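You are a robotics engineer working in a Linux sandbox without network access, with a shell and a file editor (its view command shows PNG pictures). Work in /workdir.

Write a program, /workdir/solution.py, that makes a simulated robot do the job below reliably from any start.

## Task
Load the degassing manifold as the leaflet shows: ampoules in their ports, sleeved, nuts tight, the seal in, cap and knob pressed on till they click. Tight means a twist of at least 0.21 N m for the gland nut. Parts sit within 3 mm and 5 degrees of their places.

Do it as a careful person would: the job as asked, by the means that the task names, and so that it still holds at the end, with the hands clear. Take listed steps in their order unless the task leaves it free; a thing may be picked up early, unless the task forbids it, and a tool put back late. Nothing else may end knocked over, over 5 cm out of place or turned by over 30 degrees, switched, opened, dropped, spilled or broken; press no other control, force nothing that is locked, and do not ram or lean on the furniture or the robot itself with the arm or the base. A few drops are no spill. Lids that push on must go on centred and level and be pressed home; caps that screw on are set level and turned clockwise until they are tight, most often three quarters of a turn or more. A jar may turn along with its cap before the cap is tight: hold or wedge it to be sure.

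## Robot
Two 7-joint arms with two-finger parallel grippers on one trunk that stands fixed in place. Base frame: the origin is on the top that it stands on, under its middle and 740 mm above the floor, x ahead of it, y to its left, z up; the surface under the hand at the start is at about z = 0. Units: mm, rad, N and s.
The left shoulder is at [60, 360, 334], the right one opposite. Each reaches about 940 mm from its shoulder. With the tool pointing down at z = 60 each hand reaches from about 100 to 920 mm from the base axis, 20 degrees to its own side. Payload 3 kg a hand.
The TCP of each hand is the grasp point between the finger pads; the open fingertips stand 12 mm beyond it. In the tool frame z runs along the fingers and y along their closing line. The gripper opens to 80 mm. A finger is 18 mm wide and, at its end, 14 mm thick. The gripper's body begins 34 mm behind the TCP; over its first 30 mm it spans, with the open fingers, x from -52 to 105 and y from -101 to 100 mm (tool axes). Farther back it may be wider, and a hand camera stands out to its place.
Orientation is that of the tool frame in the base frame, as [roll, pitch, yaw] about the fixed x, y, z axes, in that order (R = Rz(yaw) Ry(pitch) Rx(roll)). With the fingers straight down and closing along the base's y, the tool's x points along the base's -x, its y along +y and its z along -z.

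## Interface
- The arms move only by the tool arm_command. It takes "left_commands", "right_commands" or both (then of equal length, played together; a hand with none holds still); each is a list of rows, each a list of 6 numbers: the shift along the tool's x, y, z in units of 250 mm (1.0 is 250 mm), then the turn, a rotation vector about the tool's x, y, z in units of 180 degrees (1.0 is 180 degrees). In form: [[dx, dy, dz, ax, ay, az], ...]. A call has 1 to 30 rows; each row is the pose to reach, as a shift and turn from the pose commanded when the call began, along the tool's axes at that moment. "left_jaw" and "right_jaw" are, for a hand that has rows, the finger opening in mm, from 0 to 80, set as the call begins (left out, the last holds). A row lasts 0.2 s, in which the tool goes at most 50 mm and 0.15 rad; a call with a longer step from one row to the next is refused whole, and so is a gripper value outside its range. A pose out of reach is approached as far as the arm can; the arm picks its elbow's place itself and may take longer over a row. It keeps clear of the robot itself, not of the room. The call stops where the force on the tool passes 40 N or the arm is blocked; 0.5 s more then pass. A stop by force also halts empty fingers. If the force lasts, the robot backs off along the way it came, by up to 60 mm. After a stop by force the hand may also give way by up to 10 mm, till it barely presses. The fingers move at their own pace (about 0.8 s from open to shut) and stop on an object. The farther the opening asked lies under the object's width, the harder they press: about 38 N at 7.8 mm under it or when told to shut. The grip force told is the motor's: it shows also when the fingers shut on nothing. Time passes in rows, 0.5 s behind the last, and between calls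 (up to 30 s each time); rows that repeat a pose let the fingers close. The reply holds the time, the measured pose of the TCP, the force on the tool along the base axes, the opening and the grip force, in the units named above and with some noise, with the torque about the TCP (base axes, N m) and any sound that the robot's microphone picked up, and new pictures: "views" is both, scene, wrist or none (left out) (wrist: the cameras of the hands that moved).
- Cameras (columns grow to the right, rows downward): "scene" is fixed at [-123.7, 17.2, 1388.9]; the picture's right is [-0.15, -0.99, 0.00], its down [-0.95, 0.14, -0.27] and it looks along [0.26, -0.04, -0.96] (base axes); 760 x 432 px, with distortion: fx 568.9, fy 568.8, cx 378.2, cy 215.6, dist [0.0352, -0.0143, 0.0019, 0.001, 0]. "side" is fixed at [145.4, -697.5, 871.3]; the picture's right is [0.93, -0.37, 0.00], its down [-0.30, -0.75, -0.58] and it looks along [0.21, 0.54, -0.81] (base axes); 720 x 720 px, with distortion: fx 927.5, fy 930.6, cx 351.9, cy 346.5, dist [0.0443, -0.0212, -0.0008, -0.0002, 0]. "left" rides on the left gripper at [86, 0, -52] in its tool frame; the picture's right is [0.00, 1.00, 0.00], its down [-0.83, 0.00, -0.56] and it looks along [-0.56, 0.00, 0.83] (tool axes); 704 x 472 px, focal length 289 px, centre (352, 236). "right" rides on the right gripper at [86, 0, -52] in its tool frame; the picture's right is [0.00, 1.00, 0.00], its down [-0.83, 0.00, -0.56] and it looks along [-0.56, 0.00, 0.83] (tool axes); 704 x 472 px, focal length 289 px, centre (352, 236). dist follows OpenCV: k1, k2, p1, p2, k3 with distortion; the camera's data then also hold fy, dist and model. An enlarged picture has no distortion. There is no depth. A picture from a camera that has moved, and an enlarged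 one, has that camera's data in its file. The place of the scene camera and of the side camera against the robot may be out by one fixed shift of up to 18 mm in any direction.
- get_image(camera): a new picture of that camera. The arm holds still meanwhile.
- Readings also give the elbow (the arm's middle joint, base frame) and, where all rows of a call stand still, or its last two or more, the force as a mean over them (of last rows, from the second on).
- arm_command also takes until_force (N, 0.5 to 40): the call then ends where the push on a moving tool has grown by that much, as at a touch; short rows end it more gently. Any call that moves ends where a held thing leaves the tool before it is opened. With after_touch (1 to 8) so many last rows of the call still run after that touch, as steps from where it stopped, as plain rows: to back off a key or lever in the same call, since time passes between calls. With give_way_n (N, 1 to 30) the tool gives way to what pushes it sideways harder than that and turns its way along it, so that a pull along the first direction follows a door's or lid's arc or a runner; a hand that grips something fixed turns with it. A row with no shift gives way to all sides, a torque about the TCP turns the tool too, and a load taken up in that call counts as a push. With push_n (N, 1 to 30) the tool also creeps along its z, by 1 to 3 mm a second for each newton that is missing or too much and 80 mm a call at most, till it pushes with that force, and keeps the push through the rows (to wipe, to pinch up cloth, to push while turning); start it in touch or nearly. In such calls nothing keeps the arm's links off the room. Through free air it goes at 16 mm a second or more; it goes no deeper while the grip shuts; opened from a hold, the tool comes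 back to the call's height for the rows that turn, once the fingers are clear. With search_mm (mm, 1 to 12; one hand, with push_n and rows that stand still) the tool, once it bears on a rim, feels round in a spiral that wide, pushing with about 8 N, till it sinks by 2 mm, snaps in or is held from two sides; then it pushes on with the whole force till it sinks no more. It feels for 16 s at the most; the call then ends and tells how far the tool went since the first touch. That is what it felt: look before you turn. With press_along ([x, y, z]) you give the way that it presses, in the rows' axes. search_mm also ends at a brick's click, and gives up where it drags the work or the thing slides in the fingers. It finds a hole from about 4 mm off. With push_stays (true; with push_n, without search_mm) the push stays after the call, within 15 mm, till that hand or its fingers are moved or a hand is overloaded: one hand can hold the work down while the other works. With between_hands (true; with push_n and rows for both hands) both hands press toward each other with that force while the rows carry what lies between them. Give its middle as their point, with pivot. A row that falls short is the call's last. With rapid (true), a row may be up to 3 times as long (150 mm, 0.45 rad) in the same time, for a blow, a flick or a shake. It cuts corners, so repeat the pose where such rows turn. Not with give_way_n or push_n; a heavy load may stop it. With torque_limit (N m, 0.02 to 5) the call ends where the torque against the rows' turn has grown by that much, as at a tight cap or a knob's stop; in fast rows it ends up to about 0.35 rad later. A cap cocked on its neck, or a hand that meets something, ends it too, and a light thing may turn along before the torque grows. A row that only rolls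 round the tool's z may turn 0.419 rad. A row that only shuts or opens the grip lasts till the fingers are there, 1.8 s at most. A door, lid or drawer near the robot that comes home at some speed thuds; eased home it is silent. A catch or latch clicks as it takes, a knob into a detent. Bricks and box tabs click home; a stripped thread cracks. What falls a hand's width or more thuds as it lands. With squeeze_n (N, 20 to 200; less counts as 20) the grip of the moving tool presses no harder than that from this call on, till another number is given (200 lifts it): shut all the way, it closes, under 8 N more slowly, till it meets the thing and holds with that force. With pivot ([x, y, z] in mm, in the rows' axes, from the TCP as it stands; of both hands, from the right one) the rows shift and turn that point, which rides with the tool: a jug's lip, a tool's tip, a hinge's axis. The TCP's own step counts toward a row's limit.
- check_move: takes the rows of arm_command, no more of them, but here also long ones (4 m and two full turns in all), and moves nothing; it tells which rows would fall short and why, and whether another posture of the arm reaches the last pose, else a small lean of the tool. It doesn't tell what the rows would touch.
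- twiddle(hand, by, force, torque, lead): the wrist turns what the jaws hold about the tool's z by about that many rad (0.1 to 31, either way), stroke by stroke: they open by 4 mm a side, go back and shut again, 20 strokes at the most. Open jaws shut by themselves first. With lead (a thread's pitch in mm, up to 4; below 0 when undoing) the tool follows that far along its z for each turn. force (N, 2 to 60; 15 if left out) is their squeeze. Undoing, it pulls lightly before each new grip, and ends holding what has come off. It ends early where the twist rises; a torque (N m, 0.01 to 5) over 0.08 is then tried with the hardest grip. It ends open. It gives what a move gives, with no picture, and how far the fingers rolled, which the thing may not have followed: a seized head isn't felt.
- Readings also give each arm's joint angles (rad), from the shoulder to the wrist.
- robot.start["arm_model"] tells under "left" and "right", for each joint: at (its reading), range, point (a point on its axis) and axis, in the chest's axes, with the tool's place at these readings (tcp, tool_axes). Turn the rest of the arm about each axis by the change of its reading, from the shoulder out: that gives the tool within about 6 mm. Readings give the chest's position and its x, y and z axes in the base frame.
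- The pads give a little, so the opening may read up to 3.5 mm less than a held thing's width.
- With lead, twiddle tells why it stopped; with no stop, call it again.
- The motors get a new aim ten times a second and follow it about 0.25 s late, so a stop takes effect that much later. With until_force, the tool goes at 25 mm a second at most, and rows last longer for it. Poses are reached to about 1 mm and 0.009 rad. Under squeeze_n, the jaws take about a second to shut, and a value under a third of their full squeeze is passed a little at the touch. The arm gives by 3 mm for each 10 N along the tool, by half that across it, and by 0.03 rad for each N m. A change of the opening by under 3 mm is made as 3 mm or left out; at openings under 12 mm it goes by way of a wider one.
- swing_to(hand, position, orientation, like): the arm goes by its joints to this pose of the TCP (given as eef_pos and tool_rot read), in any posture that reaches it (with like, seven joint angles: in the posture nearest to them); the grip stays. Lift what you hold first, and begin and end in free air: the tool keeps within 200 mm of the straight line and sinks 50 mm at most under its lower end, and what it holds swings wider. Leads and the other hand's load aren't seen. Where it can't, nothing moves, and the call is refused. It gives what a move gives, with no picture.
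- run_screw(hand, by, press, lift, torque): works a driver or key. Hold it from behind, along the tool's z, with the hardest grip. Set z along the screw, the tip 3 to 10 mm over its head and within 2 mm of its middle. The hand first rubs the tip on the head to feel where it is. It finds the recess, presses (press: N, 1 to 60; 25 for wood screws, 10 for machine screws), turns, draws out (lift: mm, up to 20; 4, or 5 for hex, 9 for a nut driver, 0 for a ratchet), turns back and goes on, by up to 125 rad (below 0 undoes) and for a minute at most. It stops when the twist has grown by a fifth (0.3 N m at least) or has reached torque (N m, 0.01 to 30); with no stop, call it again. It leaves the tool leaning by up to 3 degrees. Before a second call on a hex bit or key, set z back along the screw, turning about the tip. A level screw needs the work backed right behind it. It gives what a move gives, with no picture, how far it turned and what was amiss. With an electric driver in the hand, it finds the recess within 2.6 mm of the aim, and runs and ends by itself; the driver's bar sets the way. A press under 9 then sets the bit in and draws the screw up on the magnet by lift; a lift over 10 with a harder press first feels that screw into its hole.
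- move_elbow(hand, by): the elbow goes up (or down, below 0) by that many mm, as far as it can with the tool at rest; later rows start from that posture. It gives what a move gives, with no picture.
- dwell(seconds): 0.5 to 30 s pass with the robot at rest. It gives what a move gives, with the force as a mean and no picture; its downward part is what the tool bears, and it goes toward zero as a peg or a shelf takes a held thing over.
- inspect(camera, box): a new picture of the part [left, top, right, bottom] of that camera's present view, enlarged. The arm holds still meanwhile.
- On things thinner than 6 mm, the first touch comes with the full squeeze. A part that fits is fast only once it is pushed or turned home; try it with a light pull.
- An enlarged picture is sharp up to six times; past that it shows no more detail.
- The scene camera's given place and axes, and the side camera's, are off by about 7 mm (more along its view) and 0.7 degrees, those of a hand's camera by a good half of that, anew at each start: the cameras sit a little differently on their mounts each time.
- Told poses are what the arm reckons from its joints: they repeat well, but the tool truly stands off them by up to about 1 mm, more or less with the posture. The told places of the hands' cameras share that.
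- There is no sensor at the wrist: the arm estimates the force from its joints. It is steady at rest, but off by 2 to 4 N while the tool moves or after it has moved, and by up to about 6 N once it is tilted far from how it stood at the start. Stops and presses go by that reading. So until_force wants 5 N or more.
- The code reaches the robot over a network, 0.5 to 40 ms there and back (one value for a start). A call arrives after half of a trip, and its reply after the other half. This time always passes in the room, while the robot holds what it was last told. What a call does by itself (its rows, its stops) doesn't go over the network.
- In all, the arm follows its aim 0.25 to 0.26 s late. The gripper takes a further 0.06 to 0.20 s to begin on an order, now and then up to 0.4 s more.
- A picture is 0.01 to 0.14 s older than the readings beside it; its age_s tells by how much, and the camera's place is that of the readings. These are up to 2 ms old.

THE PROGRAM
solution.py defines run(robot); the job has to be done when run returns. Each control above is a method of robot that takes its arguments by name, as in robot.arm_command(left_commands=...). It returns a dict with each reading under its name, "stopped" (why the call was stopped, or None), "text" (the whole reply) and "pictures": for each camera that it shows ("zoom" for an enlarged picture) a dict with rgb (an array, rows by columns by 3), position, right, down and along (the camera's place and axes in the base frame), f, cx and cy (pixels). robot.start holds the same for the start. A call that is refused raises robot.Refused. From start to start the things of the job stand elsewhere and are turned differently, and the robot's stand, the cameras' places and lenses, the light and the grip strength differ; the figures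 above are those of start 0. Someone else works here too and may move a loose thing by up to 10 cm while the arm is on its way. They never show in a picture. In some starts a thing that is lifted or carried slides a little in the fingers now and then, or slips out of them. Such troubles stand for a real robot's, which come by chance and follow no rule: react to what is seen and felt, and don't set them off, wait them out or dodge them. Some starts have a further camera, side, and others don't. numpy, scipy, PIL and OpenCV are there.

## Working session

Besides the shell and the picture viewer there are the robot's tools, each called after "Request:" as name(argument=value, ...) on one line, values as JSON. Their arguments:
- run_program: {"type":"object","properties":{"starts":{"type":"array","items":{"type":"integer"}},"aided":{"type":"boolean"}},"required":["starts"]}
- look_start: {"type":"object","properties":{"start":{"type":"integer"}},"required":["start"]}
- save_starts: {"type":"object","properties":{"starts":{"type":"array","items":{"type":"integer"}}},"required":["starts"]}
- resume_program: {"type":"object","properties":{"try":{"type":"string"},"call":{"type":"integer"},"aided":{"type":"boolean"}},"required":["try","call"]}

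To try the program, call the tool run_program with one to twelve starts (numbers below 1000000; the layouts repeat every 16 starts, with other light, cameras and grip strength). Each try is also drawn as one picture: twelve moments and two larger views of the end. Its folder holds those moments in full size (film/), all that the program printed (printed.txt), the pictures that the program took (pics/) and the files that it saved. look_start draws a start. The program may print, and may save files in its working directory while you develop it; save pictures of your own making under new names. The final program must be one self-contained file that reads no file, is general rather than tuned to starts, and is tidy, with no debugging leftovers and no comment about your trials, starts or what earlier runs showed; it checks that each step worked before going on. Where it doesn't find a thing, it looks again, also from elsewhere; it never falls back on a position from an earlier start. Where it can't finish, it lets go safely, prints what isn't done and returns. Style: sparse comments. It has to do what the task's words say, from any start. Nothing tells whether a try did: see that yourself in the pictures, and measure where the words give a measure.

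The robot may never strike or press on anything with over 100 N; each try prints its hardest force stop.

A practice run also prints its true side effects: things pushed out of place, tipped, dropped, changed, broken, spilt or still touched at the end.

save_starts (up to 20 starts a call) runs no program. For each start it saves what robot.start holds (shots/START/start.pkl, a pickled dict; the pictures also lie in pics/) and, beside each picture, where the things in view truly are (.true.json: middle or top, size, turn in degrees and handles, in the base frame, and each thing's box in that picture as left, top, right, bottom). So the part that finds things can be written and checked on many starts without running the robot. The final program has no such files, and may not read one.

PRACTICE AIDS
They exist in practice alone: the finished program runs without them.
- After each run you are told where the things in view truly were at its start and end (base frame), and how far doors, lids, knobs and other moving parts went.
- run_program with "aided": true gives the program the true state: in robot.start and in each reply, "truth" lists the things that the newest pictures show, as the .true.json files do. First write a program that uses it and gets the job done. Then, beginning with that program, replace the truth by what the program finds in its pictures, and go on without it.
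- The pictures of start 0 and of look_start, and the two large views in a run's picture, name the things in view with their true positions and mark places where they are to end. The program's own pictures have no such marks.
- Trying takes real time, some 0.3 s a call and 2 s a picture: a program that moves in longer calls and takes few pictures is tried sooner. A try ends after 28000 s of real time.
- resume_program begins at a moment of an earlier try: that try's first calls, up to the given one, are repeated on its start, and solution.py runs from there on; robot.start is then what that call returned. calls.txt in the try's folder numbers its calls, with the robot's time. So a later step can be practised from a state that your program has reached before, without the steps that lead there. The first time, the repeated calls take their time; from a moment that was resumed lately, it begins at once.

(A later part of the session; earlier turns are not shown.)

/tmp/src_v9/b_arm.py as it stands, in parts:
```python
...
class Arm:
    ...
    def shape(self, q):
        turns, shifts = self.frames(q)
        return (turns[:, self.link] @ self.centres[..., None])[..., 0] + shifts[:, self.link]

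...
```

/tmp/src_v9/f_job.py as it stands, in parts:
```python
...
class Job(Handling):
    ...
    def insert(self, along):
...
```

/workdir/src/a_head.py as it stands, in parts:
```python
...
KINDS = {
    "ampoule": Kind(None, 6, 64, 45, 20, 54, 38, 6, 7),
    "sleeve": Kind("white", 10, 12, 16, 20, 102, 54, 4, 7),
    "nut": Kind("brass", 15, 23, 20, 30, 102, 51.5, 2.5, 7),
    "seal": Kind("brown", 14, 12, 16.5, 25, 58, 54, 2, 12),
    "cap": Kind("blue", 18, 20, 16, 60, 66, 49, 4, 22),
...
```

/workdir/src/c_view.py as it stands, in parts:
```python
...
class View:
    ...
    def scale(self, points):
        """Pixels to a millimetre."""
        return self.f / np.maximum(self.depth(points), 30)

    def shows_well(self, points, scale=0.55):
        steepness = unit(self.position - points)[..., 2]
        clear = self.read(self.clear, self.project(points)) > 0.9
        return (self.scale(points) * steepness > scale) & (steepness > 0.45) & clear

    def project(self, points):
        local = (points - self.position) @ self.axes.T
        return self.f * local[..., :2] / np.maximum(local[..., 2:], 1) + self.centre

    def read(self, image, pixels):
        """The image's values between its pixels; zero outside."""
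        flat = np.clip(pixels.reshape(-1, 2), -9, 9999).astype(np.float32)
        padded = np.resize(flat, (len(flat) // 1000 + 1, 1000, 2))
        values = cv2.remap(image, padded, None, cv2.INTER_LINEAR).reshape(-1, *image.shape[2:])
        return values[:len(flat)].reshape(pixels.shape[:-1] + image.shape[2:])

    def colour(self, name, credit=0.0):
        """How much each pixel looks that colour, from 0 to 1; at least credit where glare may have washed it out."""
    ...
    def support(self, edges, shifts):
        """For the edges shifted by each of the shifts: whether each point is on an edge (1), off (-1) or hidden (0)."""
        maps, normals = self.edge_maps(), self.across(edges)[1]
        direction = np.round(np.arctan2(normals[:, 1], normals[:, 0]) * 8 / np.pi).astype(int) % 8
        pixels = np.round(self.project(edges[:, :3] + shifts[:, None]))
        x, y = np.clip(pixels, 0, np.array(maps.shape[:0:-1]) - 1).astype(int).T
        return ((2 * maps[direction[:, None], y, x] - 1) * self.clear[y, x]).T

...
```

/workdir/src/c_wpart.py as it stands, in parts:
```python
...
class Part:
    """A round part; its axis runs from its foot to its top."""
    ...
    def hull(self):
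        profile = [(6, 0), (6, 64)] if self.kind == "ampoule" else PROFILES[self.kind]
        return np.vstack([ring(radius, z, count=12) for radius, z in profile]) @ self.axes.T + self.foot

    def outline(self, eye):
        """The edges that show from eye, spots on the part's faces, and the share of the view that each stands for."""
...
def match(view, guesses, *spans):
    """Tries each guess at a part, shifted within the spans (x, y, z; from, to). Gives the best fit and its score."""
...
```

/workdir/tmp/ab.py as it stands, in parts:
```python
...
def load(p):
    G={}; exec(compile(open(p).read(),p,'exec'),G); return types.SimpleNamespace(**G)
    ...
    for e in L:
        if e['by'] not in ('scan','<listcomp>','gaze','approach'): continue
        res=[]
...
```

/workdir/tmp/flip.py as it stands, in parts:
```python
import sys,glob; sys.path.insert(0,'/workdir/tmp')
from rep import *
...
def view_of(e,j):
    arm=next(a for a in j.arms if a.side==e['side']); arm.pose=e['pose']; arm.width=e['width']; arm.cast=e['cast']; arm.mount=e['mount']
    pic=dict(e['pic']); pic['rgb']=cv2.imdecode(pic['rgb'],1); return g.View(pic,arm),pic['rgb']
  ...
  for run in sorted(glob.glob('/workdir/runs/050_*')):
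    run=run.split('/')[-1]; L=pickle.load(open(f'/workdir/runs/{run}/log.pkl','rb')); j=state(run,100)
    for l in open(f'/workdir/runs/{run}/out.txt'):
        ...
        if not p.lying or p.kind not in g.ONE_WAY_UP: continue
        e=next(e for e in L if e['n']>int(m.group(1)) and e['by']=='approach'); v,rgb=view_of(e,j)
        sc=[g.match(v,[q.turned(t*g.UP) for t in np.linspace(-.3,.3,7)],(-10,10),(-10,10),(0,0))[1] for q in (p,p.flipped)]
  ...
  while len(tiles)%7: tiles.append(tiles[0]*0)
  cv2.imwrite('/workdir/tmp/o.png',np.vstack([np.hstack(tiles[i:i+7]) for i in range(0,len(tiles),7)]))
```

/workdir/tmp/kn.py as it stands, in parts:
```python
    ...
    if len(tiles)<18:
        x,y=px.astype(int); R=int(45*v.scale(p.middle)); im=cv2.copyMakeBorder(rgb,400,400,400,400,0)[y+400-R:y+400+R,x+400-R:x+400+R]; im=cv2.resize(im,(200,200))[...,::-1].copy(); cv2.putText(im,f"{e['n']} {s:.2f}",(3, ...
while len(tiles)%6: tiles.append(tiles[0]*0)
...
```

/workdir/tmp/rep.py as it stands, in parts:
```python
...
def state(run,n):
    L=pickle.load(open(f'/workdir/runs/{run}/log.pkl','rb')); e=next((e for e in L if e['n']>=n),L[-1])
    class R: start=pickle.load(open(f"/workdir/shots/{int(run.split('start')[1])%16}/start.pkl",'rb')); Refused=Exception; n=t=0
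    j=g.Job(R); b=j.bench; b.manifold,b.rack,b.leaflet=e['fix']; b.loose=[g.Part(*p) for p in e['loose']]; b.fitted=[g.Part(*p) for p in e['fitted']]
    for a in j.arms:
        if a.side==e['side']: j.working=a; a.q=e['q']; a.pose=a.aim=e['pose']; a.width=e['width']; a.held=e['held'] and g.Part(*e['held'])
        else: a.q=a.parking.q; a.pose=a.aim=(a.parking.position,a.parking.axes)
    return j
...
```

```bash
cd /workdir && sed -n '1,400p' runs/055_start259/out.txt | awk '$1>=42 && $1<=150' | cut -c1-230 | awk '{k=$2" "$3; if ($2=="REFUSED") {r++; if (r%8!=1) next}; print}' | head -120; cat src/b_arm.py
```

```text
42 86.4   swing True left [370. 330. 550.] [ 0.1  -0.72  0.    2.16  0.    1.7   0.1 ]
42 86.4 gaze [615.22 352.89  12.  ] 280 [('nut', 'brass')]
43 92.2   swing True right [ 415. -167.  512.] [ 0.41 -0.51  0.09  2.13 -0.02  1.47 -0.3 ]
44 95.5   swing True right [547. 324. 199.] [ 1.06  1.01 -0.1   0.94 -0.25  0.93 -2.2 ]
46 96.2 gaze [ 671.   -297.15   12.  ] 280 [('nut', 'brass')]
47 101.1   swing True right [476. -66. 329.] [ 0.68 -0.24 -0.05  2.45 -0.25  0.62 -2.48]
48 103.6   swing True right [ 602. -318.  199.] [ 0.08  0.09 -0.01  2.5  -0.02  0.15 -3.12]
50 105.1 gaze [-90.62 112.97  12.  ] 280 [('nut', 'brass')]
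50 105.1 gaze [ -93.16 -213.84   12.  ] 280 [('nut', 'brass')]
51 121.3   swing True right [ 321. -196.  329.] [ 0.77 -0.86 -0.2   2.82 -0.17  1.09 -2.56]
52 124.6   swing True right [ -65. -272.  329.] [ 2.36 -1.22  0.34  2.91  0.04  1.72 -0.8 ]
53 126.5   swing True right [-162. -202.  199.] [ 2.18 -0.5   0.52  2.87  0.01  1.05 -0.64]
55 127.2 gaze [-106.    261.85   12.  ] 280 [('nut', 'brass')]
56 REFUSED swing_to {'position': array([-174.56,  289.83,  198.92]), 'like': array([ 2.31,  0.77, -0.44,  1.34, -0.04,  1.31, -0.99])} it found no way there; nothing moved
56 127.2   swing False right [-162. -202.  199.] [ 2.31  0.77 -0.44  1.34 -0.04  1.31 -0.99]
57 130.9   swing True right [-263.   84.  234.] [ 2.25  0.26 -0.04  1.95 -0.01  1.2  -0.86]
58 130.9   swing False right [-263.   84.  234.] [ 2.31  0.77 -0.44  1.34 -0.04  1.31 -0.99]
59 130.9   swing False right [-263.   84.  234.] [ 2.26  0.57 -0.25  1.58 -0.04  1.27 -0.93]
60 130.9   swing False right [-263.   84.  234.] [ 2.22  0.44 -0.13  1.73 -0.03  1.24 -0.9 ]
61 130.9   swing False right [-263.   84.  234.] [ 2.28  0.67 -0.34  1.46 -0.04  1.29 -0.96]
62 130.9   swing False right [-263.   84.  234.] [ 2.21  0.36 -0.08  1.82 -0.04  1.23 -0.88]
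63 130.9   swing False right [-263.   84.  234.] [ 2.25  0.48 -0.2   1.68 -0.04  1.26 -0.91]
64 130.9   swing False right [-263.   84.  234.] [ 2.21  0.31 -0.08  1.77 -0.04  1.34 -0.88]
65 REFUSED swing_to {'position': array([-196.62,  238.47,  207.53]), 'like': array([ 2.29,  0.61, -0.32,  1.52, -0.04,  1.28, -0.95])} it found no way there; nothing moved
65 130.9   swing False right [-263.   84.  234.] [ 2.29  0.61 -0.32  1.52 -0.04  1.28 -0.95]
66 130.9   swing False right [-263.   84.  234.] [ 2.24  0.47 -0.18  1.69 -0.04  1.25 -0.91]
67 130.9   swing False right [-263.   84.  234.] [ 2.21  0.39 -0.09  1.79 -0.04  1.24 -0.88]
68 130.9   swing False right [-263.   84.  234.] [ 2.26  0.54 -0.25  1.61 -0.04  1.27 -0.93]
69 130.9   swing False right [-263.   84.  234.] [ 2.45  0.53 -0.51  1.83 -0.18  0.68 -1.86]
70 130.9   swing False right [-263.   84.  234.] [ 2.34  0.43 -0.29  1.87 -0.12  0.89 -1.45]
71 130.9   swing False right [-263.   84.  234.] [ 2.27  0.36 -0.15  1.9  -0.08  1.02 -1.2 ]
72 130.9   swing False right [-263.   84.  234.] [ 2.39  0.48 -0.4   1.85 -0.15  0.78 -1.66]
73 REFUSED swing_to {'position': array([-221.15,  180.74,  266.14]), 'like': array([ 2.32,  0.29, -0.25,  1.85, -0.12,  1.08, -1.36])} it found no way there; nothing moved
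73 130.9   swing False right [-263.   84.  234.] [ 2.32  0.29 -0.25  1.85 -0.12  1.08 -1.36]
74 133.4   swing True right [-239.  143.  250.] [ 2.26  0.28 -0.13  1.89 -0.09  1.13 -1.15]
75 133.4   swing False right [-239.  143.  250.] [ 2.45  0.53 -0.51  1.83 -0.18  0.68 -1.86]
76 133.4   swing False right [-239.  143.  250.] [ 2.34  0.43 -0.33  1.85 -0.15  0.86 -1.57]
77 133.4   swing False right [-239.  143.  250.] [ 2.28  0.37 -0.21  1.86 -0.13  0.98 -1.39]
78 133.4   swing False right [-239.  143.  250.] [ 2.39  0.48 -0.42  1.84 -0.17  0.77 -1.71]
79 133.4   swing False right [-239.  143.  250.] [ 2.25  0.33 -0.17  1.87 -0.13  1.04 -1.32]
80 133.4   swing False right [-239.  143.  250.] [ 2.39  0.45 -0.4   1.85 -0.17  0.81 -1.68]
81 133.4   swing False right [-239.  143.  250.] [ 2.31  0.38 -0.26  1.86 -0.14  0.94 -1.46]
82 REFUSED swing_to {'position': array([-224.45,  179.98,  231.16]), 'like': array([ 2.26,  0.34, -0.17,  1.87, -0.13,  1.02, -1.33])} it found no way there; nothing moved
82 133.4   swing False right [-239.  143.  250.] [ 2.26  0.34 -0.17  1.87 -0.13  1.02 -1.33]
83 133.4   swing False right [-239.  143.  250.] [ 2.35  0.42 -0.33  1.85 -0.16  0.88 -1.57]
84 135.1   swing True right [-239.  143.  300.] [ 2.19  0.23 -0.05  1.82 -0.11  1.25 -1.15]
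85 135.1   swing False right [-239.  143.  300.] [ 2.45  0.53 -0.51  1.83 -0.18  0.68 -1.86]
86 135.1   swing False right [-239.  143.  300.] [ 2.34  0.41 -0.32  1.83 -0.15  0.91 -1.57]
87 135.1   swing False right [-239.  143.  300.] [ 2.27  0.34 -0.2   1.82 -0.13  1.05 -1.39]
88 135.1   swing False right [-239.  143.  300.] [ 2.39  0.47 -0.42  1.83 -0.17  0.79 -1.72]
88 135.1 gaze [122.08 511.92  12.  ] 280 [('nut', 'brass')]
88 135.1 gaze [266.88 538.6   12.  ] 280 [('nut', 'brass')]
88 135.1 gaze [ 210.   -531.22   12.  ] 280 [('nut', 'brass')]
88 135.1 gaze [  53.33 -520.15   12.  ] 280 [('nut', 'brass')]
88 135.1 gaze [ 343.33 -553.49   12.  ] 280 [('nut', 'brass')]
89 167.6   swing True right [-162. -202.  199.] [ 2.18 -0.5   0.52  2.87  0.01  1.05 -0.64]
90 169.2   swing True right [ -50. -142.  325.] [ 1.7  -1.01  0.21  2.86  0.29  1.39 -0.18]
91 173.2   swing True right [ 284. -426.  354.] [-0.29 -1.01 -0.19  2.81  0.14  1.46  0.6 ]
92 174.9   swing True right [ 305. -571.  199.] [-0.82 -0.47 -0.03  2.94  0.61  0.72  1.2 ]
94 175.6 gaze [-110.    399.85   12.  ] 280 [('nut', 'brass')]
95 179.1   swing True right [ 284. -426.  354.] [-0.29 -1.01 -0.19  2.81  0.14  1.46  0.6 ]
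96 183.0   swing True right [ -50. -142.  325.] [ 1.7  -1.01  0.21  2.86  0.29  1.39 -0.18]
97 184.6   swing True right [-162. -202.  199.] [ 2.18 -0.5   0.52  2.87  0.01  1.05 -0.64]
98 184.6   swing False right [-162. -202.  199.] [ 2.29  0.82 -0.46  1.31 -0.07  1.03 -1.62]
99 186.8   swing True right [-271.  126.  230.] [ 2.24  0.29 -0.06  1.93 -0.04  1.04 -1.23]
100 187.7   swing True right [-271.  126.  230.] [ 2.24  0.29 -0.06  1.93 -0.04  1.04 -1.23]
101 187.7   swing False right [-271.  126.  230.] [ 2.29  0.82 -0.46  1.31 -0.07  1.03 -1.62]
102 REFUSED swing_to {'position': array([-210.03,  275.67,  201.11]), 'like': array([ 2.24,  0.61, -0.27,  1.56, -0.07,  1.03, -1.46])} it found no way there; nothing moved
102 187.7   swing False right [-271.  126.  230.] [ 2.24  0.61 -0.27  1.56 -0.07  1.03 -1.46]
103 187.7   swing False right [-271.  126.  230.] [ 2.21  0.48 -0.15  1.72 -0.06  1.04 -1.36]
104 187.7   swing False right [-271.  126.  230.] [ 2.27  0.71 -0.37  1.44 -0.07  1.03 -1.54]
105 187.7   swing False right [-271.  126.  230.] [ 2.17  0.67  0.02  1.33 -0.06  1.26 -1.23]
106 187.7   swing False right [-271.  126.  230.] [ 2.16  0.52  0.02  1.57 -0.06  1.17 -1.22]
107 187.7   swing False right [-271.  126.  230.] [ 2.16  0.42  0.02  1.72 -0.06  1.12 -1.22]
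108 187.7   swing False right [-271.  126.  230.] [ 2.17  0.6   0.02  1.45 -0.06  1.22 -1.22]
109 187.7   swing False right [-271.  126.  230.] [ 2.17  0.64  0.02  1.25 -0.06  1.37 -1.23]
110 REFUSED swing_to {'position': array([-316.01,  191.59,  261.62]), 'like': array([ 2.16,  0.5 ,  0.02,  1.53, -0.06,  1.24, -1.23])} it found no way there; nothing moved
110 187.7   swing False right [-271.  126.  230.] [ 2.16  0.5   0.02  1.53 -0.06  1.24 -1.23]
111 187.7   swing False right [-271.  126.  230.] [ 2.16  0.41  0.02  1.69 -0.06  1.16 -1.22]
112 187.7   swing False right [-271.  126.  230.] [ 2.17  0.57  0.02  1.39 -0.06  1.3  -1.23]
113 190.2   swing True right [-412.   23.  278.] [ 2.74  0.27 -0.36  1.86  0.3   1.09 -1.52]
114 190.2   swing False right [-412.   23.  278.] [ 2.29  0.82 -0.46  1.31 -0.07  1.03 -1.62]
115 192.3   swing True right [-290.  244.  228.] [ 2.44  0.6  -0.38  1.53  0.06  1.05 -1.57]
116 192.3   swing False right [-290.  244.  228.] [ 2.29  0.82 -0.46  1.31 -0.07  1.03 -1.62]
117 192.3   swing False right [-290.  244.  228.] [ 2.35  0.7  -0.42  1.59  0.12  0.55 -2.7 ]
118 192.3   swing False right [-290.  244.  228.] [ 2.37  0.65 -0.38  1.57  0.09  0.75 -2.24]
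119 192.3   swing False right [-290.  244.  228.] [ 2.38  0.62 -0.36  1.56  0.06  0.87 -1.95]
120 REFUSED swing_to {'position': array([-255.  ,  322.71,  202.09]), 'like': array([ 2.36,  0.67, -0.4 ,  1.58,  0.1 ,  0.65, -2.47])} it found no way there; nothing moved
120 192.3   swing False right [-290.  244.  228.] [ 2.36  0.67 -0.4   1.58  0.1   0.65 -2.47]
121 192.3   swing False right [-290.  244.  228.] [ 2.38  0.6  -0.35  1.57  0.05  0.92 -1.84]
122 192.3   swing False right [-290.  244.  228.] [ 2.37  0.62 -0.38  1.59  0.07  0.79 -2.13]
123 198.0   swing True right [-277.  273.  219.] [ 2.38  0.61 -0.36  1.57  0.05  0.89 -1.9 ]
124 198.0   swing False right [-277.  273.  219.] [ 2.35  0.7  -0.42  1.59  0.12  0.55 -2.7 ]
125 198.0   swing False right [-277.  273.  219.] [ 2.37  0.66 -0.41  1.58  0.11  0.69 -2.39]
126 198.0   swing False right [-277.  273.  219.] [ 2.39  0.64 -0.4   1.57  0.1   0.78 -2.19]
127 198.0   swing False right [-277.  273.  219.] [ 2.36  0.68 -0.41  1.59  0.12  0.62 -2.54]
128 198.0   swing False right [-277.  273.  219.] [ 2.39  0.63 -0.4   1.58  0.09  0.81 -2.11]
129 REFUSED swing_to {'position': array([-259.49,  307.05,  228.47]), 'like': array([ 2.39,  0.62, -0.41,  1.58,  0.09,  0.76, -2.31])} it found no way there; nothing moved
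129 198.0   swing False right [-277.  273.  219.] [ 2.39  0.62 -0.41  1.58  0.09  0.76 -2.31]
130 198.0   swing False right [-277.  273.  219.] [ 2.39  0.62 -0.41  1.57  0.09  0.82 -2.15]
131 198.0   swing False right [-277.  273.  219.] [ 2.4   0.62 -0.4   1.57  0.09  0.85 -2.05]
132 198.0   swing False right [-277.  273.  219.] [ 2.39  0.62 -0.41  1.58  0.09  0.79 -2.23]
132 198.0 gaze [370.   559.85  12.  ] 280 [('nut', 'brass')]
132 198.0 gaze [-24.78 522.89  12.  ] 280 [('nut', 'brass')]
132 198.0 gaze [130.   559.85  12.  ] 280 [('nut', 'brass')]
132 198.0 gaze [ -48.26 -538.41   12.  ] 280 [('nut', 'brass')]
132 198.0 gaze [-101.11  524.29   12.  ] 280 [('nut', 'brass')]
132 198.0 survey [335.8   -0.15  -0.  ] [456.71  -0.35   0.  ] [534.79  -1.71   0.  ] [array([ 1.28,  4.61, -5.97, -0.  ,  0.  ,  0.  ]), array([-2.63, -0.13, -3.99, -0.01, -0.  , -0.  ])] [<yellow ampoule [456.  -64.1   0. ] [0. 
132 198.0 gaze [360.13  -0.15  12.  ] 280 [('nut', 'brass')]
132 198.0 gaze [209.35  -0.15  12.  ] 280 [('nut', 'brass')]
132 198.0 gaze [ 380.29 -174.72   12.  ] 280 [('nut', 'brass')]
132 198.0 gaze [380.43 173.18  12.  ] 280 [('nut', 'brass')]
132 198.0 gaze [203.11 166.73  12.  ] 280 [('nut', 'brass')]
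132 198.0 gaze [ 203.87 -168.54   12.  ] 280 [('nut', 'brass')]
132 198.0 gaze [500.    -0.15  12.  ] 280 [('nut', 'brass')]
132 198.0 gaze [94.13 64.61 12.  ] 280 [('nut', 'brass')]
132 198.0 gaze [  87.62 -105.39   12.  ] 280 [('nut', 'brass')]
132 198.0 gaze [ 486.92 -200.92   12.  ] 280 [('nut', 'brass')]
132 198.0 gaze [486.8  198.25  12.  ] 280 [('nut', 'brass')]
132 198.0 gaze [ 310.   -281.87   12.  ] 280 [('nut', 'brass')]
# Upright solid: a rectangle widened by radius; slope leans its front face back.
Prism = namedtuple("Prism", "x y top radius half_x half_y yaw slope bottom", defaults=(0, 0, 0, 0, -999))
# How an arm stands at the start of a straight move, and how far down that leads.
Plan = namedtuple("Plan", "cost arm q position axes opening drop", defaults=(None, 0))
# Room that the hand keeps from things and over the bench.
TRAVEL, WORK = (12, 34), (2, 1)


def gap(prisms, points, radii=0.0):
    """Least distance of each set of points (or balls) from the prisms, counted up to 40 mm."""
    radii = np.broadcast_to(radii, points.shape[:-1])
    least = np.full(points.shape[:-1], 40.0)
    for b in prisms:
        dx, dy, z = points[..., 0] - b.x, points[..., 1] - b.y, points[..., 2]
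        reach = radii + b.radius + np.hypot(b.half_x, b.half_y) + 40
        near = (z - radii < b.top + 40) & (abs(dx) < reach) & (abs(dy) < reach)
        dx, dy, z = dx[near], dy[near], z[near]
        u, v = dx * np.cos(b.yaw) + dy * np.sin(b.yaw), dy * np.cos(b.yaw) - dx * np.sin(b.yaw)
        u = np.maximum(u - b.half_x, (b.slope * z - u - b.half_x) / np.hypot(1, b.slope))
        v = abs(v) - b.half_y
        side = np.hypot(np.maximum(u, 0), np.maximum(v, 0)) + np.minimum(np.maximum(u, v), 0) - b.radius
        end = np.maximum(z - b.top, b.bottom - z)
        distance = np.hypot(np.maximum(side, 0), np.maximum(end, 0))
        inside = np.minimum(np.maximum(side, end), 0)
        least[near] = np.minimum(least[near], distance + inside - radii[near])
    return least.min(-1)


def hand_points(opening):
    """Points on the gripper's outside, in the tool frame."""
    half, flanks = opening / 2, grid([-1, 1], np.linspace(-96, 96, 9), [-62, -103])
    flanks[:, 0] *= 27 - abs(flanks[:, 1]) / 11
    return np.vstack([
        flanks,
        grid([-18, -6, 6, 18], np.linspace(-94, 94, 17), [-34]),
        grid([-22, 22], np.linspace(-48, 48, 9), [-48]),
        grid([-18, 0, 18], [-101, 101], [-45, -70]),
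        grid([-52, -30], [-16, 0, 16], [-44, -79]),
        grid([-11, 0, 11], [-13, 0, 13], [-11, 11]) @ spin([0, -0.6, 0]).T + [91, 0, -67],
        [[45, 0, -82], [65, 0, -74]],
        grid([-9, 0, 9], [-half, half], [12, 2, -8]),
        grid([-6, 6], [-half - 14, half + 14], [12]),
        grid([-9, 0, 9], [-half - 14, half + 14], [8, -8]),
        grid([-11, 11], [-half - 26, half + 26], [-24]),
    ])


def balls(a, b, radius, count):
    return np.c_[np.linspace(a, b, count), np.full(count, radius)]


class Arm:
    """One arm's kinematics and shape, and what it was last told."""

    def __init__(self, start, side):
        model, chest = start["arm_model"][side], np.array(start["chest position"])
        self.side, self.sign = side, 1 if side == "left" else -1
        self.zero = np.array(model["at"])
        self.low, self.high = np.array(model["range"]).T
        self.points, self.axes = model["point"] + chest, unit(np.array(model["axis"]))
        self.tcp = model["tcp"] + chest
        self.tool = Rotation.from_matrix(np.transpose(model["tool_axes"])).as_matrix()
        self.shoulder, _, upper, elbow, wrist, _, flange = self.points
        s, a, z = self.shoulder, self.axes, self.tool[:, 2]
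        fore, plate = a[4] * np.sign(a[4] @ (wrist - elbow)), -self.sign * a[5]
        hand = np.vstack([balls([0, -70, -70], [0, 70, -70], 42, 5), [[93, 0, -65, 20], [0, 0, -10, 30]]])
        hand[:, :3] = hand[:, :3] @ self.tool.T + self.tcp
        links = [
            (0, balls(s - 72 * a[1], s + 72 * a[1], 60, 5)),
            (2, balls(s, upper - 60 * unit(upper - s), 60, 6)),
            (3, balls(elbow - 56 * a[3], elbow + 56 * a[3], 58, 3)),
            (4, balls(wrist - 310 * fore, wrist - 170 * fore, 58, 4)),
            (4, balls(wrist - 150 * fore + 45 * plate, wrist + 78 * plate, 52, 4)),
            (5, balls(wrist, flange - 107 * z, 50, 3)),
            (5, balls(flange - 145 * z, flange - 30 * z, 46, 4)),
            (6, hand),
        ]
        self.link = np.concatenate([[k] * len(b) for k, b in links])
        self.centres, self.radii = np.hsplit(np.vstack([b for _, b in links]), [3])
        self.radii = self.radii[:, 0]
        self.read(start)
        self.aim = self.pose
        self.mount, self.cast = np.zeros(6), np.ones(3)
        self.held, self.trail = None, []
        position, axes = np.array([[370.0, 330 * self.sign, 550]]), tool_axes(np.zeros(1))
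        q = self.solve(position, axes, self.seeds(position, axes, False)[1][:1], 30)[0]
        self.parking = Plan(0, self, q[0], position[0], axes[0])

    def read(self, reply):
        value = lambda name: np.array(reply[f"{self.side}_{name}"], float)
        self.q, self.width = value("joint angles"), float(value("gripper_width"))
        self.pose = value("eef_pos"), Rotation.from_euler("xyz", value("tool_rot")).as_matrix()

    def frames(self, q):
        turn, shift, turns, shifts = np.eye(3), np.zeros(3), [], []
        for axis, point, angle in zip(self.axes, self.points, (q - self.zero).T):
            k, angle = np.cross(np.eye(3), axis), angle[:, None, None]
            joint = np.eye(3) + np.sin(angle) * k + (1 - np.cos(angle)) * (k @ k)
            shift = shift + (turn @ (point - joint @ point)[..., None])[..., 0]
            turn = turn @ joint
            turns.append(turn)
            shifts.append(shift)
        return np.stack(turns, 1), np.stack(shifts, 1)

    def forward(self, q):
        turns, shifts = self.frames(q)
        return turns[:, 6] @ self.tcp + shifts[:, 6], turns[:, 6] @ self.tool

    def shape(self, q):
        turns, shifts = self.frames(q)
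        return (turns[:, self.link] @ self.centres[..., None])[..., 0] + shifts[:, self.link]

    def solve(self, position, axes, q, rounds):
        """Postures for the given tool poses, from the postures q, and which of them were found."""
        middle = (self.low + self.high) / 2
        for _ in range(rounds):
            turns, shifts = self.frames(q)
            tcp = turns[:, 6] @ self.tcp + shifts[:, 6]
            twist = Rotation.from_matrix(axes @ (turns[:, 6] @ self.tool).transpose(0, 2, 1)).as_rotvec()
            error = np.c_[(position - tcp) / 300, twist]
            about = (turns @ self.axes[..., None])[..., 0]
            pivots = (turns @ self.points[..., None])[..., 0] + shifts
            jacobian = np.concatenate([np.cross(about, tcp[:, None] - pivots) / 300, about], 2)
            normal = jacobian.transpose(0, 2, 1) @ jacobian + 3e-4 * np.eye(6)
            step = (jacobian @ np.linalg.solve(normal, error[..., None]))[..., 0]
            q = middle + wrap(q + step / np.maximum(1, abs(step).max(1, keepdims=True) / 0.4) - middle)
            q[:, 3] = np.maximum(q[:, 3], 0.52)
        return q, abs(error).max(1) < 2e-3

    def seeds(self, position, axes, unusual):
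        """Starting postures for each tool pose: the plain one, or many with the elbow and wrist turned."""
        if unusual:
            low, high = [-1.7, -0.3, 0, 1.5, -3, -0.5, 0], [1.7, 1.3, 1, 2.9, 3, 2, 0]
            q = np.random.default_rng(0).uniform(low, high, (40, 7))
            q[:, 2] = -q[:, 0] * (0.5 + q[:, 2] / 2)
        else:
            q = np.array([[-0.7 * turn, 0.3, turn, 2, 0, 0.8, 0] for turn in (0, -0.5, 0.5)])
        index = np.repeat(np.arange(len(axes)), len(q))
        q = np.tile(q, (len(axes), 1))
        out = position[index] - self.shoulder
        q[:, 0] += self.axes[0, 2] * np.arctan2(out[:, 1], out[:, 0])
        rest = self.forward(q)[1].transpose(0, 2, 1) @ axes[index]
        roll = np.arctan2(rest[:, 1, 0] - rest[:, 0, 1], rest[:, 0, 0] + rest[:, 1, 1])
        q[:, 6] = roll * np.sign(self.axes[6] @ self.tool[:, 2])
        return index, q

    def freedom(self, q):
        return np.minimum(q - self.low, self.high - q).min(-1)


class Planner:
    """Chooses postures and ways that keep the arms off the bench's things and each other."""

    def __init__(self, arms):
        self.arms = arms
        self.trunk = [Prism(0, 0, 60, 52), Prism(-15, 0, 130, 50), Prism(-40, 0, 2000, 45)]
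        self.trunk_corners = [np.vstack([ring(45, 0), ring(45, 330)])]
        for arm in arms:
            x, y, _ = arm.shoulder
            self.trunk += [Prism(x, y, 148, 105.5, bottom=28), Prism(x, y, 280, 86), Prism(-16, y, 30, 0, 84, 98)]
            column = np.vstack([ring(70, 0, y), ring(70, 330, y)]) + [x, 0, 0]
            self.trunk_corners += [grid([-100, 68], [y - 98, y + 98], [0, 30]), column]

    def hand_room(self, position, axes, points, things, margins):
        points = points @ axes.transpose(0, 2, 1) + position[:, None]
        room = np.minimum(gap(things, points) - margins[0], gap(self.trunk, points))
        height = points[..., 2].min(1) - margins[1]
        return np.where(height > 0, room, np.minimum(room, height))

    def arm_room(self, arm, q, things, other_parked=False):
        def between(a, mine, b, theirs):
            distance = np.linalg.norm(a[:, :, None] - b[:, None], axis=-1) - mine[:, None] - theirs
            return distance.min((1, 2))

        other = next(a for a in self.arms if a is not arm)
        beside = other.shape((other.parking.q if other_parked else other.q)[None])
        centres, link, radii = arm.shape(q), arm.link, arm.radii
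        outer, hand, inner = (link >= 3) & (link < 6), link == 6, link < 3
        return np.minimum.reduce([
            gap(things, centres[:, outer], radii[outer]) - 12,
            gap(self.trunk, centres[:, outer], radii[outer]),
            (centres[:, outer, 2] - radii[outer]).min(1) - 15,
            between(centres[:, link > 0], radii[link > 0], beside, other.radii) - (12 if other_parked else 22),
            between(centres[:, link > 4], radii[link > 4], centres[:, inner], radii[inner]) - 15,
            between(centres[:, hand], radii[hand], centres[:, link == 4][:, :5], radii[link == 4][:5]) - 5,
        ])

    def options(self, arm, path, axes, opening, things, spared=(), unusual=False):
        """Plans, best first, for a straight path (positions by orientation) that starts in free air.

        Along the path the hand may come close to the things, and the spared ones don't count."""
        others, points = [b for b in things if b not in spared], hand_points(opening)
        room = self.hand_room(path[0], axes, points, things, TRAVEL)
        for position in path[1:]:
            room = np.minimum(room, self.hand_room(position, axes, points, others, WORK))
        path, axes, room = path[:, room > 0], axes[room > 0], room[room > 0]
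        if not len(axes):
            return []
        index, q = arm.seeds(path[0], axes, unusual)
        first, cost = q, 4 / (room[index] + 1.5)
        for step, position in enumerate(path):
            q, found = arm.solve(position[index], axes[index], q, 8 if step else 30)
            first = first if step else q
            keep = found & (arm.freedom(q) > 0.07)
            if not keep.any():
                return []
            index, q, first, cost = index[keep], q[keep], first[keep], cost[keep]
            slack = self.arm_room(arm, q, things, other_parked=True)
            strain = np.maximum(0, np.c_[0.45 - arm.freedom(q), 0.9 - q[:, 3], 0.6 - abs(q[:, 5])]) @ [6, 3, 4]
            cost = cost + (strain + 0.06 * np.maximum(0, 20 - slack)) / len(path) + np.where(slack > 0, 0, np.inf)
        cost += 0.3 * abs(first - arm.q).max(1) + 0.4 * abs(first[:, [2, 4]]).sum(1) + 0.1 * abs(first[:, 6] + 0.8)
        return [Plan(cost[i], arm, first[i], path[0, index[i]], axes[index[i]], opening, np.ptp(path[:, index[i], 2]))
                for i in np.argsort(cost) if np.isfinite(cost[i])]

    def room(self, arm, q, points, things, margins):
        return np.minimum(self.hand_room(*arm.forward(q), points, things, margins), self.arm_room(arm, q, things))

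    def stops(self, arm, goal):
        """Postures that a way from the present one to goal may lead through."""
        between = np.linspace(arm.q, goal, 5)
        position, axes = arm.forward(between)
        position[1:4] = np.linspace(position[0], position[4], 5)[1:4]
        inward = level(arm.shoulder - position)
        stops = [arm.solve(position + lift * UP + pull * inward, axes, between, 15)[0]
                 for lift in (0, 20, 50, 130, 260) for pull in (-120, 0, 120)]
        hubs = grid([arm.q[0], goal[0], -0.3], [-0.5, 0], [0], [2.3], [0], [1.2], [arm.q[6], goal[6]])
        scatter = np.repeat(between, 8, 0) + np.random.default_rng(0).normal(0, 0.35, (40, 7))
        stops = np.vstack(stops + [hubs, scatter] + arm.trail[-4:])
        return stops[arm.freedom(stops) > 0.08]

    def way(self, arm, goal, points, things, refused):
        """The postures to swing through, ending with goal."""
        def clear(a, b):
            if any(abs(np.r_[a, b] - pair).max() < 0.1 for pair in refused):
                return False
            q = np.linspace(a, b, int(abs(b - a).max() / 0.03) + 3)
            tcp = arm.forward(q)[0]
            if np.linalg.norm(tcp - np.linspace(tcp[0], tcp[-1], len(q)), axis=1).max() > 170:
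                return False
            if tcp[:, 2].min() < min(tcp[0, 2], tcp[-1, 2]) - 40:
                return False
            room = self.room(arm, q, points, things, TRAVEL)
            tight_ends = [min(room[i], 0) - 1 + 30 * abs(q - q[i]).max(1) for i in (0, -1)]
            return (room >= np.minimum(0, np.minimum(*tight_ends))).all()

        if clear(arm.q, goal):
            return [goal]
        stops = self.stops(arm, goal)
        nodes = np.vstack([arm.q, goal, stops[self.room(arm, stops, points, things, TRAVEL) > 2]])
        change = abs(nodes[:, None] - nodes)
        tilt = 1 + arm.forward(nodes)[1][:, 2, 2]
        time = 1 + change.max(2) + 0.3 * change.sum(2) + 4 * tilt
        checked = set()
        for _ in range(900):
            before = dijkstra(time, indices=0, return_predecessors=True)[1]
            if before[1] < 0:
                break
            route = [1]
            while route[0]:
                route.insert(0, before[route[0]])
            for leg in zip(route, route[1:]):
                if leg not in checked and not clear(*nodes[list(leg)]):
                    time[leg] = 0
                    break
                checked.add(leg)
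            else:
                return list(nodes[route[1:]])
        raise Mishap("there is no clear way for the arm")
```

```bash
cd /workdir && awk '$1>=132 && $1<=152' runs/055_start259/out.txt | cut -c1-200 | uniq -w 9 -c | head -40; echo; for f in runs/05[135]_*/out.txt; do echo "$(basename $(dirname $f)) refused $(grep -c 'swing False' $f) behind $(grep 'swing True' $f | sed 's/.*\(left\|right\) \[ *//' | awk '$1+0<-60' | wc -l) cantget $(grep -c 'cannot get' $f)"; done | awk '$3>0||$5>0||$7>0'
```

```text
      1 132 REFUSED swing_to {'position': array([-263.14,  300.57,  226.11]), 'like': array([ 2.39,  0.62, -0.41,  1.58,  0.09,  0.79, -2.23])} it found no way there; nothing moved
     28 132 198.0   swing False right [-277.  273.  219.] [ 2.39  0.62 -0.41  1.58  0.09  0.79 -2.23]
      1 133 231.5   swing True right [ -93. -135.  199.] [ 1.84 -0.52  0.52  2.88 -0.01  1.03 -0.7 ]
      1 135 232.2 gaze [581.79 301.63  12.  ] 280 [('nut', 'brass')]
      1 136 243.4   swing True right [ -26. -235.  459.] [ 1.95 -1.15  0.28  2.56 -0.07  1.96 -0.95]
      1 137 247.1   swing True right [ 370. -330.  550.] [ 0.1  -0.72  0.    2.16  0.    1.7   0.1 ]
      1 138 250.2   swing True left [537. 300. 199.] [ 0.42  0.   -0.37  2.47  0.64  0.69  1.27]
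      1 140 250.9 gaze [ 581.23 -303.31   12.  ] 280 [('nut', 'brass')]
      1 141 254.0   swing True left [520.  -9. 459.] [ 1.09  0.03 -0.44  1.73  0.07  1.3   0.05]
      1 142 257.4   swing True left [ 503. -317.  199.] [ 1.31  1.03 -0.45  0.95 -0.    1.1  -1.84]
      1 144 258.2 gaze [ 282.73 -418.94   12.  ] 280 [('nut', 'brass')]
      1 145 262.7   swing True left [403. 168. 512.] [ 0.47 -0.52  0.02  2.13  0.03  1.51 -0.19]
      1 146 264.8   swing True left [370. 330. 550.] [ 0.1  -0.72  0.    2.16  0.    1.7   0.1 ]
      1 147 266.7   swing True right [ 344. -376.  199.] [-0.39 -0.48  0.52  2.86 -0.05  1.   -0.73]
      1 149 267.4 free <brass nut [ 246.3 -322.1    0. ] [0. 0. 1.]> <left cost 1.4 at [ 246. -322.   75.] z [ 0.  0. -1.] y [-0.26 -0.97  0.  ] open 46.0>
      1 150 271.9   swing True right [ 370. -330.  550.] [ 0.1  -0.72  0.    2.16  0.    1.7   0.1 ]
      1 151 275.3   swing True left [ 277. -159.  194.] [ 0.61  0.35  0.65  2.05 -0.5   1.   -1.05]
      1 152 277.1   swing True left [ 246. -322.   75.] [ 0.74  0.99  0.72  1.49 -0.75  0.95 -1.71]

051_start249 refused 8 behind 0 cantget 0
051_start250 refused 0 behind 1 cantget 0
053_start265 refused 6 behind 0 cantget 0
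053_start266 refused 12 behind 0 cantget 2
053_start281 refused 8 behind 0 cantget 0
053_start282 refused 6 behind 1 cantget 1
055_start259 refused 60 behind 13 cantget 0
055_start260 refused 1 behind 7 cantget 0
055_start290 refused 2 behind 22 cantget 0
055_start298 refused 6 behind 1 cantget 1
```

```bash
cd /workdir && cat > tmp/kn2.py <<'EOF'
import sys,glob; sys.path.insert(0,'/workdir/tmp')
from flip import *
run=sys.argv[1]; kind=sys.argv[2]; spot=np.array([float(sys.argv[3]),float(sys.argv[4]),0]); last=int(sys.argv[5]); L=pickle.load(open(f'/workdir/runs/{run}/log.pkl','rb')); j=state(run,100); tiles=[]
for e in L:
    if e['n']>last: break
    if e['by'] not in ('scan','<listcomp>','gaze','approach'): continue
    v,rgb=view_of(e,j); p=g.Part(kind,g.KINDS[kind].colour,spot,g.UP)
    px=v.project(p.middle)
    if not (5<px[0]<rgb.shape[1]-5 and 5<px[1]<rgb.shape[0]-5): continue
    q,s=g.match(v,[p],(-10,10),(-10,10),(0,0))
    ed,spots,sh=q.outline(v.position)
    tint=(v.read(v.colour(p.colour),v.project(spots))*sh).sum()
    sup=v.support(ed,np.zeros((1,3)))[0]
    clear=v.read(v.clear,v.project(q.hull())).mean()
    col=(v.read(v.rgb,v.project(spots))*sh[:,None]).sum(0)
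    print(e['n'],e['by'],e['side'],np.round(v.position),np.round(q.foot,1),'score',round(s,2),'tint',round(tint,2),'sup',(sup>0).sum(),(sup<0).sum(),len(ed),'clear',round(clear,2),np.round(col), 'scale',round(v.scale(p.middle),2),v.shows_well(p.middle))
    if len(tiles)<18:
        x,y=px.astype(int); R=int(70*v.scale(p.middle)); im=cv2.copyMakeBorder(rgb,400,400,400,400,0)[y+400-R:y+400+R,x+400-R:x+400+R]; im=cv2.resize(im,(200,200))[...,::-1].copy(); cv2.putText(im,f"{e['n']} {s:.2f}",(3,15),0,.5,(0,0,255),1); tiles.append(im)
while len(tiles)%6: tiles.append(tiles[0]*0)
cv2.imwrite('/workdir/tmp/o.png',np.vstack([np.hstack(tiles[i:i+6]) for i in range(0,len(tiles),6)]))
EOF
python3 tmp/kn2.py 055_start259 nut 246 -322 160
```

```text
20 scan right [ 256. -100.  421.] [ 244. -323.    0.] score 1.29 tint 0.99 sup 122 0 122 clear 1.0 [118.  98.  46.] scale 1.22 True
40 gaze left [ 510. -323.  286.] [ 247.5 -323.5    0. ] score 0.77 tint 0.63 sup 74 0 123 clear 0.69 [120. 118.  95.] scale 0.9 True
94 gaze right [ 350. -539.  282.] [ 246.  -320.5    0. ] score 1.27 tint 0.94 sup 122 1 123 clear 1.0 [80. 63. 27.] scale 1.12 True
144 gaze left [ 561. -309.  286.] [ 235.5 -332.5    0. ] score -0.9 tint 0.41 sup 0 0 124 clear 0.0 [90. 85. 63.] scale 0.88 False
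149 gaze right [ 306. -416.  283.] [ 246.5 -322.5    0. ] score 0.77 tint 0.26 sup 122 0 122 clear 1.0 [146. 148. 147.] scale 1.06 True
154 approach left [ 330. -349.  132.] [ 245.1 -322.4    0. ] score 1.04 tint 0.39 sup 119 2 121 clear 1.0 [146. 148. 140.] scale 1.94 True
```

View /workdir/tmp/o.png

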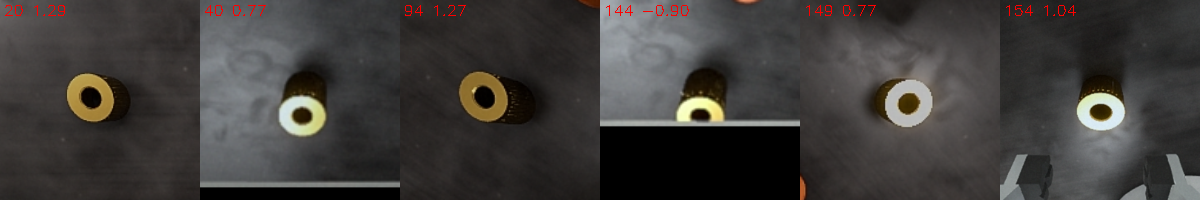

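```bash
cd /workdir && cat > tmp/lv.py <<'EOF'
import sys,glob; sys.path.insert(0,'/workdir/tmp')
from flip import *
L=pickle.load(open(f'/workdir/runs/055_start259/log.pkl','rb'))
for e in L:
    if 30<e['n']<160: print(e['n'],e['by'],[np.round(p[2][:2]).astype(int).tolist() for p in e['loose'] if p[0]=='nut'])
for run in sorted(glob.glob('/workdir/runs/05[35]_*')):
    L=pickle.load(open(run+'/log.pkl','rb'))
    for side in ('left','right'):
        lv=[]
        for e in L:
            if e['side']==side and e['by'] in ('scan','gaze','approach','go_over'):
                raw=np.float32(cv2.imdecode(e['pic']['rgb'],1)); rgb=cv2.GaussianBlur(np.float32(np.minimum(raw/e['cast'],255/e['cast'].max())),(0,0),0.7)
                lv.append(np.percentile(rgb.max(2),99.8)); c=e['cast']
        if lv: print(run[-3:],side,len(lv),np.round(np.percentile(lv,[0,10,50,90,100])),np.round(c,2))
EOF
python3 tmp/lv.py
```

```text
33 scan []
34 scan []
37 gaze [[244, -323], [454, -253], [428, -194]]
40 gaze [[244, -323], [454, -253], [428, -194]]
46 gaze [[244, -323], [455, -253], [428, -194]]
50 gaze [[244, -323], [455, -253], [428, -194]]
55 gaze [[244, -323], [428, -194], [456, -251]]
94 gaze [[244, -323], [428, -194], [456, -251]]
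135 gaze [[428, -194], [456, -251], [246, -321]]
140 gaze [[428, -194], [456, -251], [246, -321]]
144 gaze [[428, -194], [456, -251], [246, -321]]
149 gaze [[428, -194], [246, -321], [455, -253]]
154 approach [[428, -194], [246, -322], [456, -253], [192, -155]]
248 left 21 [219. 238. 243. 243. 243.] [1.05 1.   0.95]
248 right 23 [237. 237. 237. 237. 237.] [1.08 1.01 0.92]
252 left 9 [243. 243. 243. 243. 243.] [1.05 1.   0.95]
252 right 32 [187. 204. 222. 233. 241.] [1.06 1.01 0.93]
254 left 34 [245. 248. 248. 248. 248.] [1.03 0.99 0.98]
254 right 10 [241. 246. 247. 247. 247.] [1.03 1.01 0.96]
255 left 14 [237. 237. 237. 237. 237.] [1.08 1.01 0.91]
255 right 25 [198. 244. 247. 247. 247.] [1.01 1.03 0.96]
257 left 14 [246. 246. 246. 246. 246.] [1.04 1.   0.97]
257 right 26 [223. 227. 245. 248. 248.] [1.03 1.   0.97]
258 left 21 [216. 231. 245. 245. 245.] [1.04 1.   0.96]
258 right 40 [213. 251. 251. 251. 251.] [1.02 1.01 0.97]
263 left 30 [235. 238. 238. 238. 238.] [1.07 1.01 0.92]
263 right 10 [233. 237. 237. 237. 237.] [1.07 1.01 0.91]
265 left 11 [226. 226. 226. 226. 226.] [1.13 1.   0.87]
265 right 29 [234. 234. 234. 234. 234.] [1.09 1.01 0.9 ]
266 left 12 [225. 239. 243. 243. 243.] [1.05 1.   0.95]
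266 right 35 [178. 216. 244. 251. 251.] [1.01 1.02 0.97]
274 left 11 [246. 246. 246. 246. 246.] [1.04 1.01 0.95]
274 right 33 [198. 212. 249. 249. 249.] [1.02 1.01 0.97]
281 left 11 [220. 231. 231. 231. 231.] [1.1  1.01 0.89]
281 right 29 [188. 196. 207. 218. 220.] [1.1  1.01 0.89]
282 left 11 [234. 234. 234. 234. 234.] [1.09 1.   0.91]
282 right 34 [217. 221. 235. 241. 241.] [1.06 1.   0.94]
256 left 24 [240. 247. 247. 247. 247.] [1.03 1.   0.97]
256 right 13 [247. 251. 251. 251. 251.] [1.01 1.01 0.97]
259 left 22 [187. 238. 251. 252. 252.] [0.98 1.01 1.  ]
259 right 25 [153. 162. 190. 198. 217.] [1.04 1.   0.96]
260 left 64 [243. 243. 243. 243. 243.] [1.05 1.   0.95]
260 right 31 [218. 229. 244. 244. 244.] [1.04 1.01 0.95]
261 left 9 [242. 242. 242. 242. 242.] [1.06 1.01 0.94]
261 right 27 [252. 252. 252. 252. 252.] [1.01 1.01 0.98]
262 left 28 [242. 242. 242. 242. 242.] [1.06 1.01 0.94]
262 right 11 [240. 244. 244. 244. 244.] [1.04 1.01 0.95]
264 left 18 [244. 250. 250. 250. 250.] [1.02 1.   0.98]
264 right 20 [249. 249. 249. 249. 249.] [1.02 1.   0.97]
268 left 8 [246. 246. 246. 246. 246.] [1.04 1.01 0.96]
268 right 31 [226. 229. 240. 240. 240.] [1.06 1.01 0.93]
280 left 16 [245. 245. 245. 245. 245.] [1.04 1.01 0.95]
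280 right 21 [225. 242. 244. 244. 244.] [1.05 1.   0.95]
284 left 11 [233. 237. 244. 244. 244.] [1.05 1.01 0.94]
284 right 31 [202. 223. 241. 241. 241.] [1.06 1.   0.94]
290 left 69 [184. 221. 238. 238. 238.] [1.07 1.01 0.92]
290 right 53 [239. 239. 239. 239. 239.] [1.07 1.01 0.92]
296 left 16 [250. 250. 250. 250. 250.] [1.02 1.01 0.97]
296 right 22 [224. 230. 245. 245. 245.] [1.04 1.01 0.94]
298 left 12 [226. 234. 234. 234. 234.] [1.09 1.   0.91]
298 right 34 [206. 229. 232. 232. 232.] [1.1  1.01 0.89]
```

```bash
cd /workdir && python3 tmp/kn2.py 055_start259 nut 192 -155 160
```

```text
20 scan right [ 256. -100.  421.] [ 190.  -154.5    0. ] score 0.39 tint 0.12 sup 116 4 120 clear 1.0 [164. 170. 171.] scale 1.26 True
37 gaze left [ 92.  61. 286.] [ 190.5 -154.     0. ] score 0.74 tint 0.78 sup 60 0 123 clear 0.5 [79. 64. 33.] scale 0.94 True
40 gaze left [ 510. -323.  286.] [ 181.5 -165.5    0. ] score -0.9 tint 0.51 sup 0 0 123 clear 0.0 [72. 64. 47.] scale 0.89 False
149 gaze right [ 306. -416.  283.] [ 192. -155.    0.] score 1.3 tint 1.0 sup 123 0 123 clear 1.0 [79. 62. 26.] scale 1.0 True
154 approach left [ 330. -349.  132.] [ 190.5 -155.     0. ] score 1.28 tint 0.99 sup 122 1 123 clear 1.0 [80. 62. 28.] scale 1.42 True
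```

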